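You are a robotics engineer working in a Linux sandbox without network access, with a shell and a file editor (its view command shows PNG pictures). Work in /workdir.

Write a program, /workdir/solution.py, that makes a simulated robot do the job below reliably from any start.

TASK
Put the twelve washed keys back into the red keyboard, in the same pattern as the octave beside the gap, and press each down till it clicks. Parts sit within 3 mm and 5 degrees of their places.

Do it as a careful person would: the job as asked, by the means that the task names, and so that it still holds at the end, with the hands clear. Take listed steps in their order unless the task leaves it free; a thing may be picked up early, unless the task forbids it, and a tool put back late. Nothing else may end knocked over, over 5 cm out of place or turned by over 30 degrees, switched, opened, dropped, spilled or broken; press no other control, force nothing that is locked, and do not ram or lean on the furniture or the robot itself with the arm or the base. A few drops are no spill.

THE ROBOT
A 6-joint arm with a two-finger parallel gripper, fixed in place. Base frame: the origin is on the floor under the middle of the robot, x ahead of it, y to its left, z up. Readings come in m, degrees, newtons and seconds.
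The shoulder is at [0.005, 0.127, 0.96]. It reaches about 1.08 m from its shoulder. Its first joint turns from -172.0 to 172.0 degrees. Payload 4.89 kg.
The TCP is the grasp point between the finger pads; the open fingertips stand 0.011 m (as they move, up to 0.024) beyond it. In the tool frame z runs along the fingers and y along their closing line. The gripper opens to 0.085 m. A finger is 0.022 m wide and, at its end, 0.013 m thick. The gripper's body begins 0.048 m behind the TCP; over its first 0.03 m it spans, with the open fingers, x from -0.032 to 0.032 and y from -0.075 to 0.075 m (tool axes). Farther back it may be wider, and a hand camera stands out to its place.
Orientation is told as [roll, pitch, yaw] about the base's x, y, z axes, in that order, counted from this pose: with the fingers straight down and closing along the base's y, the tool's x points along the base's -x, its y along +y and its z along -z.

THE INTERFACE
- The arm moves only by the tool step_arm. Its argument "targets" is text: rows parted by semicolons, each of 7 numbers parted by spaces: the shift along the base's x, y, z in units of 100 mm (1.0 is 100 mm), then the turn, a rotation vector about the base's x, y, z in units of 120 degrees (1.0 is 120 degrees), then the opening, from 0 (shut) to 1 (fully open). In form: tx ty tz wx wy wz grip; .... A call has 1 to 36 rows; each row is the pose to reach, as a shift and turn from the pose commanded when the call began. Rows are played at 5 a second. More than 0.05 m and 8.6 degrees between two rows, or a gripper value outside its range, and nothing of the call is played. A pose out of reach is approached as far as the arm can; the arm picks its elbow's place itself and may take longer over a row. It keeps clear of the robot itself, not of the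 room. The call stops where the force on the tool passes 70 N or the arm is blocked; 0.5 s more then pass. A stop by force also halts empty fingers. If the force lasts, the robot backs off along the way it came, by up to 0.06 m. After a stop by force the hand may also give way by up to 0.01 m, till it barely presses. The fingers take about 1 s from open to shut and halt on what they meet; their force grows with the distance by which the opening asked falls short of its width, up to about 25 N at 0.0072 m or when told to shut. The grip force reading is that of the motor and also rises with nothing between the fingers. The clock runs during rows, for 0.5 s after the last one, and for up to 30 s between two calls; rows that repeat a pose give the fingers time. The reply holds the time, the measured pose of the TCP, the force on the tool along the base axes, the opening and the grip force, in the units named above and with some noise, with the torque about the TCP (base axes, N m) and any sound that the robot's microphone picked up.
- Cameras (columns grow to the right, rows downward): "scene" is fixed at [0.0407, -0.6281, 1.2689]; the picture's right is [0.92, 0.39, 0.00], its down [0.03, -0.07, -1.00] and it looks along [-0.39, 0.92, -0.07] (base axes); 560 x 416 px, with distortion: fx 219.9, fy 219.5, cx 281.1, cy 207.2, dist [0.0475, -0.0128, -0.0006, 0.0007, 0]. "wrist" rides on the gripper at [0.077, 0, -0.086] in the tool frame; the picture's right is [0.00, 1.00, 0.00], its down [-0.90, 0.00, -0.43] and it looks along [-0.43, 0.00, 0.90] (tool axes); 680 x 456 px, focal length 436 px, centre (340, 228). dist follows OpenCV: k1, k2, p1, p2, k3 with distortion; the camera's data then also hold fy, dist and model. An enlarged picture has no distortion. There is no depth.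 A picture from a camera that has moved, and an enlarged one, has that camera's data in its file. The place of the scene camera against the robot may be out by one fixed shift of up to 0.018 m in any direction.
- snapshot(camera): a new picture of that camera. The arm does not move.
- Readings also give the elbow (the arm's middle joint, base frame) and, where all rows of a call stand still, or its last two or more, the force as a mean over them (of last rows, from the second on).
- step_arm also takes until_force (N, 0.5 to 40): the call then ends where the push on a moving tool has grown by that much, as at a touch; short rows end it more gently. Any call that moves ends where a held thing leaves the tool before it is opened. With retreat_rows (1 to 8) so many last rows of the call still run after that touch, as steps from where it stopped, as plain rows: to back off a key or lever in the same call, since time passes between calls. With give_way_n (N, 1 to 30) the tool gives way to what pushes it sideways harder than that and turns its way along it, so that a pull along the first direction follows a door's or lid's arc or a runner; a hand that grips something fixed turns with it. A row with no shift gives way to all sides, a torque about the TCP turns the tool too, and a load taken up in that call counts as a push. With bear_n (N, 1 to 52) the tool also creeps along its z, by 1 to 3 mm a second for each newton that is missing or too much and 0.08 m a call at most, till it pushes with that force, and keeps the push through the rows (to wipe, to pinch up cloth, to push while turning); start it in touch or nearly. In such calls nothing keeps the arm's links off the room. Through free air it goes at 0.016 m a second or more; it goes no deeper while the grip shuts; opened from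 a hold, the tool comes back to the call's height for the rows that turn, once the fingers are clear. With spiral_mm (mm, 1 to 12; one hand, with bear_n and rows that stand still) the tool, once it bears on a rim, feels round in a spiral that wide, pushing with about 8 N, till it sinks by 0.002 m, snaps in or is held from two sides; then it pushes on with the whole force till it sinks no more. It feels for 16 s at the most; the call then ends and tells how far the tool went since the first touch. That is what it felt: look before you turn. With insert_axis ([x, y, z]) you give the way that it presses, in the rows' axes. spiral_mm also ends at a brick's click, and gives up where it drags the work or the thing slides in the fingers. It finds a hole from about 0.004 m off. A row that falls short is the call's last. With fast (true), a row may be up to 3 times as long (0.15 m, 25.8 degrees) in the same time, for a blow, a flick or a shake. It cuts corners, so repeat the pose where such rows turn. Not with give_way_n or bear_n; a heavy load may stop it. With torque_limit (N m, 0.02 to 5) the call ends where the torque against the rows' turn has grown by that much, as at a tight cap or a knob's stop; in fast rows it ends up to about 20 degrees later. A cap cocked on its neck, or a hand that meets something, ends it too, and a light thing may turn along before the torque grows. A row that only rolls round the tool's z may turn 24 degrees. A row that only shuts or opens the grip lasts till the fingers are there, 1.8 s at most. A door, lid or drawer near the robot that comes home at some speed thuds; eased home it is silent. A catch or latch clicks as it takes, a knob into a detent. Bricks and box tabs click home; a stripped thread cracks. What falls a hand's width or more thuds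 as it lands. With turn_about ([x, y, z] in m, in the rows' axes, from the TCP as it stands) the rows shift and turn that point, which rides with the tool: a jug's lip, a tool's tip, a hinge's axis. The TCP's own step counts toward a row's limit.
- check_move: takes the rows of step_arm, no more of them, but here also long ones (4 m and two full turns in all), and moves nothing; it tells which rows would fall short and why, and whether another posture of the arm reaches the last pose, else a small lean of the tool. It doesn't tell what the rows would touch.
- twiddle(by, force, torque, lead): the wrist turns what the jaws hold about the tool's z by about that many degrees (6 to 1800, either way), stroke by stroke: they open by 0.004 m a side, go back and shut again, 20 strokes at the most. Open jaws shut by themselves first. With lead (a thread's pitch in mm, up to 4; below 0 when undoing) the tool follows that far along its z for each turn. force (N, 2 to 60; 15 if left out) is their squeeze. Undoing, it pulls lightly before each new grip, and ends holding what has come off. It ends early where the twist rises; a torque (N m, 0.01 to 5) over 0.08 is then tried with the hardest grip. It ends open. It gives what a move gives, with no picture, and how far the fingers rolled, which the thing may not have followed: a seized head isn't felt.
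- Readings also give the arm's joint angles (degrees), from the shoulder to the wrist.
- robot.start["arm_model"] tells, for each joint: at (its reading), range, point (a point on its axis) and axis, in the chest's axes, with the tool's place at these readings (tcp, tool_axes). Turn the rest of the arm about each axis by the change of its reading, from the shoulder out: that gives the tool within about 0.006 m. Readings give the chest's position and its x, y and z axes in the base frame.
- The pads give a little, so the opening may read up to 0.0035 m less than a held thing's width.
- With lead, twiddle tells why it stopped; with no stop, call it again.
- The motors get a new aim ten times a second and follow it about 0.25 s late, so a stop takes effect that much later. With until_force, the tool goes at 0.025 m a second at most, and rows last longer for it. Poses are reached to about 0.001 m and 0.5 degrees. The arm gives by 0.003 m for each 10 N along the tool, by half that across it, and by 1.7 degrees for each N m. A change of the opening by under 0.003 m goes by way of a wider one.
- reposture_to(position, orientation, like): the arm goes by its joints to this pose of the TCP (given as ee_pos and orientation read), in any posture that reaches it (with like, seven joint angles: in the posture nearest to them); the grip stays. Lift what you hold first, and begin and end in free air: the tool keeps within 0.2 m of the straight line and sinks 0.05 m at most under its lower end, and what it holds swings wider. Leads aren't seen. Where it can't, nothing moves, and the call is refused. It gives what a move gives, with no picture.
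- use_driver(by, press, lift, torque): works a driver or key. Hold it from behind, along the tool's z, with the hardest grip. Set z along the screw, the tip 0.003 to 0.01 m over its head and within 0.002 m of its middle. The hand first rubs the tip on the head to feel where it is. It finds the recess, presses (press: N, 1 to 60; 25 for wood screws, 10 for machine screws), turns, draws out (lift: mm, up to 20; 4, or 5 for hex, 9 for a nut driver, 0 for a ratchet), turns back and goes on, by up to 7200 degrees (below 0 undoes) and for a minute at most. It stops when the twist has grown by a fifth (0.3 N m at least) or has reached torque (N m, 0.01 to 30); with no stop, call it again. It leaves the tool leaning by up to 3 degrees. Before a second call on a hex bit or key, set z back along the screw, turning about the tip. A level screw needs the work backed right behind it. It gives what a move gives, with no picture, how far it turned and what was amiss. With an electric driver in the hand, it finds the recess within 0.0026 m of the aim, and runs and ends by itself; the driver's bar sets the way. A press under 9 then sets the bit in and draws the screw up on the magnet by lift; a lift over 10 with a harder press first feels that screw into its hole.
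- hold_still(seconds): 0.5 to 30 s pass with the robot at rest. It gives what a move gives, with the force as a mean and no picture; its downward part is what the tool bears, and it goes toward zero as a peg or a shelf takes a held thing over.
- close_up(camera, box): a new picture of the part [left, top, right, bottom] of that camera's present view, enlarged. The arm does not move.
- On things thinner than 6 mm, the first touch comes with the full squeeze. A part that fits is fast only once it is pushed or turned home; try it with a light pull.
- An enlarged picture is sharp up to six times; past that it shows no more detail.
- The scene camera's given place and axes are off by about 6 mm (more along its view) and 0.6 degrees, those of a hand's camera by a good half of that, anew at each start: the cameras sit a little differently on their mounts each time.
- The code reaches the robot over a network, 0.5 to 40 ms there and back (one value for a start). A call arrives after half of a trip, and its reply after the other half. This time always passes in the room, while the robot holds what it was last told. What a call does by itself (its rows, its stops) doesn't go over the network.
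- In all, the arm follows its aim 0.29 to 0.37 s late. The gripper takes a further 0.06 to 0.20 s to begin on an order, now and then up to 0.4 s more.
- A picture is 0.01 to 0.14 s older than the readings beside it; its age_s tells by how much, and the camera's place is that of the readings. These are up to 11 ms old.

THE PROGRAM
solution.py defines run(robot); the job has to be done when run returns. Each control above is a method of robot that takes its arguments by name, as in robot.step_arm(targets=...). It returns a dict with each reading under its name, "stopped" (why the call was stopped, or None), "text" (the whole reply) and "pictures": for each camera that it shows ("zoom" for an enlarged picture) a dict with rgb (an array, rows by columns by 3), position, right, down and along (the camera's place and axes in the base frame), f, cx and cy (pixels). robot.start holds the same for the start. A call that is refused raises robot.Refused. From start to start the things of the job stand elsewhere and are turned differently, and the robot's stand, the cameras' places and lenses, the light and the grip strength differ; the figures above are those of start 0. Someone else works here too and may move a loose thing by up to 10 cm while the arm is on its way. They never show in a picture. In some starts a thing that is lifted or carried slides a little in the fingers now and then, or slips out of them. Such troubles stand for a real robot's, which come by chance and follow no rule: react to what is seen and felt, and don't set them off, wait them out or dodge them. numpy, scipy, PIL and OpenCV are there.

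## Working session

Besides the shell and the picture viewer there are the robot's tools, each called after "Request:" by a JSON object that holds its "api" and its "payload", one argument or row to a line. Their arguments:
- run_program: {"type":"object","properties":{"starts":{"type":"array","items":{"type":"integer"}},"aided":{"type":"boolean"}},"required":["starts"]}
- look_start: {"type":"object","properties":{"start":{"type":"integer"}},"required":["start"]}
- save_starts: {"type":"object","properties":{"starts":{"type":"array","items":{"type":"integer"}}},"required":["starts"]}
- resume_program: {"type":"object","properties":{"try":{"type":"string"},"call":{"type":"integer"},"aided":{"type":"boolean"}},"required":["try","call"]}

Start 0 reads:
t: 0.0
ee_pos: [0.3564, 0.2747, 0.9809]
orientation: [0.0, 0.1, 0.0]
wrist_force: [-0.2, 0.0, -0.8]
ft_torque: [-0.03, 0.02, 0.01]
opening: 0.0852
grasp_force: 0.1
joint angles: [23.5, -10.7, 0.0, 123.9, 113.2, 90.0, 23.4]
elbow: [-0.0155, -0.0226, 1.3777]
chest position: [-0.0, -0.0, 0.9601]
chest axes: [[1.0, 0.0, 0.0], [0.0, 1.0, 0.0], [0.0, 0.0, 1.0]]
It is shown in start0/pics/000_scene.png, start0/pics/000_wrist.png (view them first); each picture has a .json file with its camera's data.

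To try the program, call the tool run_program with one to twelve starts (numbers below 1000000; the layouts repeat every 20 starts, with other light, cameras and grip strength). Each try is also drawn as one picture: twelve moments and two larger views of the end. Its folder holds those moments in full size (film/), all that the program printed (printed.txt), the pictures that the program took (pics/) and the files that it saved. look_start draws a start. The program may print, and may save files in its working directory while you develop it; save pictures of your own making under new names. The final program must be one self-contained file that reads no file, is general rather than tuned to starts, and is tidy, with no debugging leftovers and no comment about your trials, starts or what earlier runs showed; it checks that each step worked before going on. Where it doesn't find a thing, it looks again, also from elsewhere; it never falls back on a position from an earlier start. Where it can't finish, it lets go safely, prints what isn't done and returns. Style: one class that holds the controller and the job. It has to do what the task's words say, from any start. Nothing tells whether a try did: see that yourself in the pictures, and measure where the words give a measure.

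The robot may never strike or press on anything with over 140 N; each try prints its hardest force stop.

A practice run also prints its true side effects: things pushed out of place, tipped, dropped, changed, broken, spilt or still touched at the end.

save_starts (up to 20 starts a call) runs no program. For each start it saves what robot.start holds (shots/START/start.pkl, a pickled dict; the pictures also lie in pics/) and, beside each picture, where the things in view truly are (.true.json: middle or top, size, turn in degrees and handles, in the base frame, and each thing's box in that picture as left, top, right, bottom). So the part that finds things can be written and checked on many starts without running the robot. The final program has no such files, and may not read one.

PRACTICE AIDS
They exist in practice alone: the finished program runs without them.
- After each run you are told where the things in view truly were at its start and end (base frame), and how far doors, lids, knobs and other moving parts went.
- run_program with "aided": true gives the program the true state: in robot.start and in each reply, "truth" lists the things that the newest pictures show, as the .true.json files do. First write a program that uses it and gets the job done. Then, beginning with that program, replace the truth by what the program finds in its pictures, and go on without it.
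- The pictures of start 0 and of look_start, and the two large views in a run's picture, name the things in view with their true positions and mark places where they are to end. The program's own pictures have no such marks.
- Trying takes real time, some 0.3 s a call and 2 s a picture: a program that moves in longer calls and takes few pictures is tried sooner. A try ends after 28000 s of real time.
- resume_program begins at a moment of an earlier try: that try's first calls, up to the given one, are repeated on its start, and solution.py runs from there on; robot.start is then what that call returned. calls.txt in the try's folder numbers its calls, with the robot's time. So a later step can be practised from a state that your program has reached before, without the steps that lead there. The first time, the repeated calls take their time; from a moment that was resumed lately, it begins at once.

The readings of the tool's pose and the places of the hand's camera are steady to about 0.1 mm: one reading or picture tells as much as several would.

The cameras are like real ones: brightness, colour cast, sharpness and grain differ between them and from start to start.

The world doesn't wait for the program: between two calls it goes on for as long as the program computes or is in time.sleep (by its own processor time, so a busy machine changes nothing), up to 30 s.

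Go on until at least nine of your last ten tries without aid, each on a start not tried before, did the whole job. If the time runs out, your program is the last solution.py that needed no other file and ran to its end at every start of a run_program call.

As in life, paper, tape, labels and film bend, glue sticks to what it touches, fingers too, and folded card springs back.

```bash
cd /workdir; ls -laR . | head -50; cat start0/pics/*.json; nproc; free -g
```

```text
.:
total 16
drwxr-xr-x  4 agent agent 4096 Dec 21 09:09 .
drwxr-xr-x 22 root  root  4096 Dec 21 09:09 ..
drwxr-xr-x  2 agent agent 4096 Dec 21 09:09 pics
drwxr-xr-x  3 agent agent 4096 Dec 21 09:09 start0

./pics:
total 8
drwxr-xr-x 2 agent agent 4096 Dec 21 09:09 .
drwxr-xr-x 4 agent agent 4096 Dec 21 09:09 ..

./start0:
total 12
drwxr-xr-x 3 agent agent 4096 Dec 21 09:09 .
drwxr-xr-x 4 agent agent 4096 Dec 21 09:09 ..
drwxr-xr-x 2 agent agent 4096 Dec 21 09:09 pics

./start0/pics:
total 720
drwxr-xr-x 2 agent agent   4096 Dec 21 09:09 .
drwxr-xr-x 3 agent agent   4096 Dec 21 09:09 ..
-rw-r--r-- 1 agent agent    276 Jan  1  1970 000_scene.json
-rw-r--r-- 1 agent agent 290048 Jan  1  1970 000_scene.png
-rw-r--r-- 1 agent agent    196 Jan  1  1970 000_wrist.json
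-rw-r--r-- 1 agent agent 428080 Jan  1  1970 000_wrist.png
{"position": [0.0407, -0.6281, 1.2689], "right": [0.9195, 0.3931, 0.0], "down": [0.0285, -0.0666, -0.9974], "along": [-0.3921, 0.9171, -0.0724], "f": 219.9, "cx": 281.1, "cy": 207.2, "fy": 219.5, "dist": [0.0475, -0.0128, -0.0006, 0.0007, 0], "model": "radial", "age_s": 0.05}{"position": [0.2787, 0.2749, 1.0669], "right": [-0.0007, 1.0, -0.0008], "down": [0.9026, 0.001, 0.4304], "along": [0.4304, -0.0005, -0.9026], "f": 436.5, "cx": 340.0, "cy": 228.0, "age_s": 0.038}2
               total        used        free      shared  buff/cache   available
Mem:               3           0           3           0           0           3
Swap:              0           0           0
```

View /workdir/start0/pics/000_scene.png

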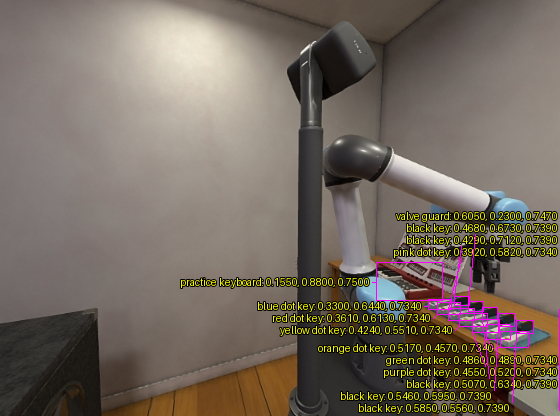

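View /workdir/start0/pics/000_wrist.png

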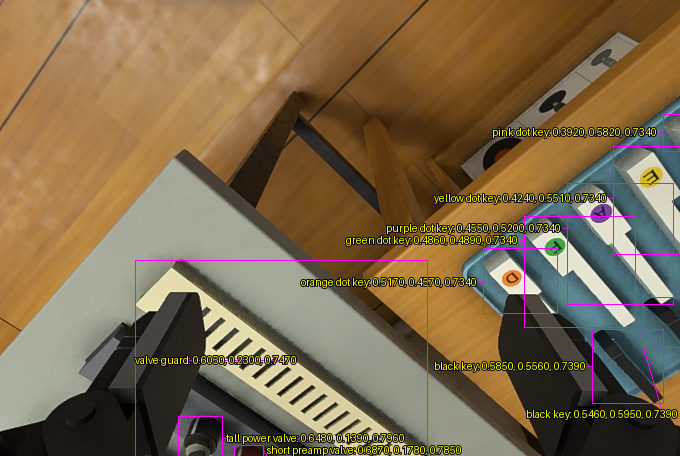

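Request:
{"api": "save_starts", "payload": {
  "starts": [0,1,2,3,4,5,6,7,8,9,10,11,12,13,14,15,16,17,18,19]
}}

```text
shots/0: start.pkl, pics/000_scene.true.json, pics/000_wrist.true.json
shots/1: start.pkl, pics/000_scene.true.json, pics/000_wrist.true.json
shots/2: start.pkl, pics/000_scene.true.json, pics/000_wrist.true.json
shots/3: start.pkl, pics/000_scene.true.json, pics/000_wrist.true.json
shots/4: start.pkl, pics/000_scene.true.json, pics/000_wrist.true.json
shots/5: start.pkl, pics/000_scene.true.json, pics/000_wrist.true.json
shots/6: start.pkl, pics/000_scene.true.json, pics/000_wrist.true.json
shots/7: start.pkl, pics/000_scene.true.json, pics/000_wrist.true.json
shots/8: start.pkl, pics/000_scene.true.json, pics/000_wrist.true.json
shots/9: start.pkl, pics/000_scene.true.json, pics/000_wrist.true.json
shots/10: start.pkl, pics/000_scene.true.json, pics/000_wrist.true.json
shots/11: start.pkl, pics/000_scene.true.json, pics/000_wrist.true.json
shots/12: start.pkl, pics/000_scene.true.json, pics/000_wrist.true.json
shots/13: start.pkl, pics/000_scene.true.json, pics/000_wrist.true.json
shots/14: start.pkl, pics/000_scene.true.json, pics/000_wrist.true.json
shots/15: start.pkl, pics/000_scene.true.json, pics/000_wrist.true.json
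shots/16: start.pkl, pics/000_scene.true.json, pics/000_wrist.true.json
shots/17: start.pkl, pics/000_scene.true.json, pics/000_wrist.true.json
shots/18: start.pkl, pics/000_scene.true.json, pics/000_wrist.true.json
shots/19: start.pkl, pics/000_scene.true.json, pics/000_wrist.true.json
```

Request:
{"api": "look_start", "payload": {
  "start": 1
}}

```text
t: 0.0
ee_pos: [0.5301, 0.1815, 1.0446]
orientation: [0.0, 0.0, 0.0]
wrist_force: [0.9, -0.1, -0.4]
ft_torque: [0.02, 0.01, 0.0]
opening: 0.0851
grasp_force: 0.1
joint angles: [5.7, 0.8, 0.0, 103.6, 104.5, 90.0, 5.7]
elbow: [0.0657, 0.0096, 1.3836]
chest position: [0.0, -0.0001, 0.96]
chest axes: [[1.0, 0.0, 0.0], [0.0, 1.0, 0.0], [0.0, 0.0, 1.0]]
pictures: runs/002_start1/pics/000_scene.png, runs/002_start1/pics/000_wrist.png
```

```bash
cd /workdir; cat shots/0/pics/000_scene.true.json; echo; cat shots/0/pics/000_wrist.true.json; python3 -c "
import pickle
d=pickle.load(open('shots/0/start.pkl','rb'))
for k,v in d.items():
    if k!='pictures': print(k,v)
print({k:{a:(b if a!='rgb' else b.shape) for a,b in v.items()} for k,v in d['pictures'].items()})
"; python3 --version; pip list 2>/dev/null
```

```text
{"time_s": 0.0, "things": [{"name": "practice keyboard", "centre": [0.155, 0.88, 0.75], "size": [0.43, 0.2, 0.06], "yaw": -54.0, "tilt": 0, "foot_top_z": [0.72, 0.78], "box": [376, 262, 442, 300]}, {"name": "red dot key", "centre": [0.361, 0.613, 0.734], "size": [0.022, 0.135, 0.02], "yaw": -45.0, "tilt": 0, "foot_top_z": [0.724, 0.744], "box": [437, 302, 460, 314]}, {"name": "orange dot key", "centre": [0.517, 0.457, 0.734], "size": [0.022, 0.135, 0.02], "yaw": -45.0, "tilt": 0, "foot_top_z": [0.724, 0.744], "box": [500, 331, 528, 347]}, {"name": "yellow dot key", "centre": [0.424, 0.551, 0.734], "size": [0.022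, 0.135, 0.02], "yaw": -45.0, "tilt": 0, "foot_top_z": [0.724, 0.744], "box": [459, 313, 487, 326]}, {"name": "green dot key", "centre": [0.486, 0.489, 0.734], "size": [0.022, 0.135, 0.02], "yaw": -45.0, "tilt": 0, "foot_top_z": [0.724, 0.744], "box": [486, 324, 510, 339]}, {"name": "blue dot key", "centre": [0.33, 0.644, 0.734], "size": [0.022, 0.135, 0.02], "yaw": -45.0, "tilt": 0, "foot_top_z": [0.724, 0.744], "box": [428, 299, 451, 309]}, {"name": "purple dot key", "centre": [0.455, 0.52, 0.734], "size": [0.022, 0.135, 0.02], "yaw": -45.0, "tilt": 0, "foot_top_z": [0.724, 0.744], "box": [472, 319, 499, 332]}, {"name": "pink dot key", "centre": [0.392, 0.582, 0.734], "size": [0.022, 0.135, 0.02], "yaw": -45.0, "tilt": 0, "foot_top_z": [0.724, 0.744], "box": [448, 308, 474, 320]}, {"name": "black key", "centre": [0.429, 0.712, 0.739], "size": [0.013, 0.085, 0.031], "yaw": -45.0, "tilt": 0, "foot_top_z": [0.724, 0.755], "box": [454, 296, 469, 305]}, {"name": "black key", "centre": [0.468, 0.673, 0.739], "size": [0.013, 0.085, 0.031], "yaw": -45.0, "tilt": 0, "foot_top_z": [0.724, 0.755], "box": [468, 301, 483, 311]}, {"name": "black key", "centre": [0.507, 0.634, 0.739], "size": [0.013, 0.085, 0.031], "yaw": -45.0, "tilt": 0, "foot_top_z": [0.724, 0.755], "box": [482, 307, 497, 319]}, {"name": "black key", "centre": [0.546, 0.595, 0.739], "size": [0.013, 0.085, 0.031], "yaw": -45.0, "tilt": 0, "foot_top_z": [0.724, 0.755], "box": [498, 313, 514, 326]}, {"name": "black key", "centre": [0.585, 0.556, 0.739], "size": [0.013, 0.085, 0.031], "yaw": -45.0, "tilt": 0, "foot_top_z": [0.724, 0.755], "box": [516, 320, 533, 333]}, {"name": "valve guard", "centre": [0.605, 0.23, 0.747], "size": [0.336, 0.054, 0.014], "yaw": 45.0, "tilt": 0, "foot_top_z": [0.74, 0.754], "box": [559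, 396, 571, 410]}, {"name": "tall power valve", "centre": [0.648, 0.139, 0.796], "size": [0.032, 0.032, 0.099], "yaw": -70.0, "tilt": 0, "foot_top_z": [0.747, 0.846]}, {"name": "short preamp valve", "centre": [0.687, 0.178, 0.785], "size": [0.03, 0.03, 0.077], "yaw": -65.0, "tilt": 0, "foot_top_z": [0.747, 0.824]}]}
{"time_s": 0.0, "things": [{"name": "practice keyboard", "centre": [0.155, 0.88, 0.75], "size": [0.43, 0.2, 0.06], "yaw": -54.0, "tilt": 0, "foot_top_z": [0.72, 0.78]}, {"name": "red dot key", "centre": [0.361, 0.613, 0.734], "size": [0.022, 0.135, 0.02], "yaw": -45.0, "tilt": 0, "foot_top_z": [0.724, 0.744]}, {"name": "orange dot key", "centre": [0.517, 0.457, 0.734], "size": [0.022, 0.135, 0.02], "yaw": -45.0, "tilt": 0, "foot_top_z": [0.724, 0.744], "box": [483, 248, 557, 313]}, {"name": "yellow dot key", "centre": [0.424, 0.551, 0.734], "size": [0.022, 0.135, 0.02], "yaw": -45.0, "tilt": 0, "foot_top_z": [0.724, 0.744], "box": [613, 146, 680, 254]}, {"name": "green dot key", "centre": [0.486, 0.489, 0.734], "size": [0.022, 0.135, 0.02], "yaw": -45.0, "tilt": 0, "foot_top_z": [0.724, 0.744], "box": [524, 216, 635, 327]}, {"name": "blue dot key", "centre": [0.33, 0.644, 0.734], "size": [0.022, 0.135, 0.02], "yaw": -45.0, "tilt": 0, "foot_top_z": [0.724, 0.744]}, {"name": "purple dot key", "centre": [0.455, 0.52, 0.734], "size": [0.022, 0.135, 0.02], "yaw": -45.0, "tilt": 0, "foot_top_z": [0.724, 0.744], "box": [567, 183, 673, 304]}, {"name": "pink dot key", "centre": [0.392, 0.582, 0.734], "size": [0.022, 0.135, 0.02], "yaw": -45.0, "tilt": 0, "foot_top_z": [0.724, 0.744], "box": [663, 114, 680, 151]}, {"name": "black key", "centre": [0.429, 0.712, 0.739], "size": [0.013, 0.085, 0.031], "yaw": -45.0, "tilt": 0, "foot_top_z": [0.724, 0.755]}, {"name": "black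 key", "centre": [0.468, 0.673, 0.739], "size": [0.013, 0.085, 0.031], "yaw": -45.0, "tilt": 0, "foot_top_z": [0.724, 0.755]}, {"name": "black key", "centre": [0.507, 0.634, 0.739], "size": [0.013, 0.085, 0.031], "yaw": -45.0, "tilt": 0, "foot_top_z": [0.724, 0.755]}, {"name": "black key", "centre": [0.546, 0.595, 0.739], "size": [0.013, 0.085, 0.031], "yaw": -45.0, "tilt": 0, "foot_top_z": [0.724, 0.755], "box": [643, 297, 680, 347]}, {"name": "black key", "centre": [0.585, 0.556, 0.739], "size": [0.013, 0.085, 0.031], "yaw": -45.0, "tilt": 0, "foot_top_z": [0.724, 0.755], "box": [592, 329, 663, 403]}, {"name": "valve guard", "centre": [0.605, 0.23, 0.747], "size": [0.336, 0.054, 0.014], "yaw": 45.0, "tilt": 0, "foot_top_z": [0.74, 0.754], "box": [135, 260, 427, 456]}, {"name": "tall power valve", "centre": [0.648, 0.139, 0.796], "size": [0.032, 0.032, 0.099], "yaw": -70.0, "tilt": 0, "foot_top_z": [0.747, 0.846], "box": [178, 416, 222, 456]}, {"name": "short preamp valve", "centre": [0.687, 0.178, 0.785], "size": [0.03, 0.03, 0.077], "yaw": -65.0, "tilt": 0, "foot_top_z": [0.747, 0.824], "box": [234, 445, 263, 456]}]}stopped None
text t: 0.0
ee_pos: [0.3564, 0.2747, 0.9809]
orientation: [0.0, 0.1, 0.0]
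wrist_force: [-0.2, 0.0, -0.8]
ft_torque: [-0.03, 0.02, 0.01]
opening: 0.0852
grasp_force: 0.1
joint angles: [23.5, -10.7, 0.0, 123.9, 113.2, 90.0, 23.4]
elbow: [-0.0155, -0.0226, 1.3777]
chest position: [-0.0, -0.0, 0.9601]
chest axes: [[1.0, 0.0, 0.0], [0.0, 1.0, 0.0], [0.0, 0.0, 1.0]]
t 0.0
ee_pos [0.3564, 0.2747, 0.9809]
orientation [0.0, 0.1, 0.0]
wrist_force [-0.2, 0.0, -0.8]
ft_torque [-0.03, 0.02, 0.01]
opening 0.0852
grasp_force 0.1
joint angles [23.5, -10.7, 0.0, 123.9, 113.2, 90.0, 23.4]
elbow [-0.0155, -0.0226, 1.3777]
chest position [-0.0, -0.0, 0.9601]
chest axes [[1.0, 0.0, 0.0], [0.0, 1.0, 0.0], [0.0, 0.0, 1.0]]
arm_model {'at': [23.47, -10.69, 0.0, 123.9, 113.17, 89.96, 23.44], 'range': [[-170.0, 170.0], [-95.0, 112.0], [0.0, 0.0], [2.0, 164.0], [-66.0, 273.0], [-170.0, 170.0], [-175.0, 175.0]], 'point': [[0.06, 0.0, 0.0], [0.005, 0.1266, 0.0], [0.005, 0.1266, 0.0], [-0.0151, -0.025, 0.4176], [0.3154, 0.1185, 0.2631], [0.2648, 0.235, 0.2631], [0.3564, 0.2748, 0.163]], 'axis': [[0.0, 0.0, 1.0], [-0.3982, 0.9173, 0.0], [0.0, 0.0, 0.0], [-0.3982, 0.9173, 0.0], [0.3982, -0.9173, 0.0], [-0.9173, -0.3982, 0.0008], [-0.001, 0.0003, -1.0]], 'slides': [False, False, False, False, False, False, False], 'tcp': [0.3563, 0.2749, 0.021], 'tool_axes': [[-1.0, -0.0004, 0.001], [-0.0004, 1.0, 0.0003], [-0.001, 0.0003, -1.0]]}
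{'scene': {'position': array([ 0.0407, -0.6281,  1.2689]), 'right': array([0.9195, 0.3931, 0.    ]), 'down': array([ 0.0285, -0.0666, -0.9974]), 'along': array([-0.3921,  0.9171, -0.0724]), 'f': 219.9, 'cx': 281.1, 'cy': 207.2, 'fy': 219.5, 'dist': array([ 0.0475, -0.0128, -0.0006,  0.0007,  0.    ]), 'model': 'radial', 'age_s': 0.05, 'rgb': (416, 560, 3)}, 'wrist': {'position': array([0.2787, 0.2749, 1.0669]), 'right': array([-7.e-04,  1.e+00, -8.e-04]), 'down': array([0.9026, 0.001 , 0.4304]), 'along': array([ 4.304e-01, -5.000e-04, -9.026e-01]), 'f': 436.5, 'cx': 340.0, 'cy': 228.0, 'age_s': 0.038, 'rgb': (456, 680, 3)}}
Python 3.13.15
```

```bash
cd /workdir; python3 -c "
from PIL import Image
import numpy as np
for cam,(w,h) in (('scene',(560,416)),('wrist',(680,456))):
  for part in range(2):
    M=Image.new('RGB',(w*3,h*4))
    for i in range(10):
        im=Image.open(f'shots/{part*10+i}/pics/000_{cam}.png')
        M.paste(im,((i%3)*w,(i//3)*h))
    M.save(f'pics/m_{cam}{part}.png')
"
```

```text
(no output)
```

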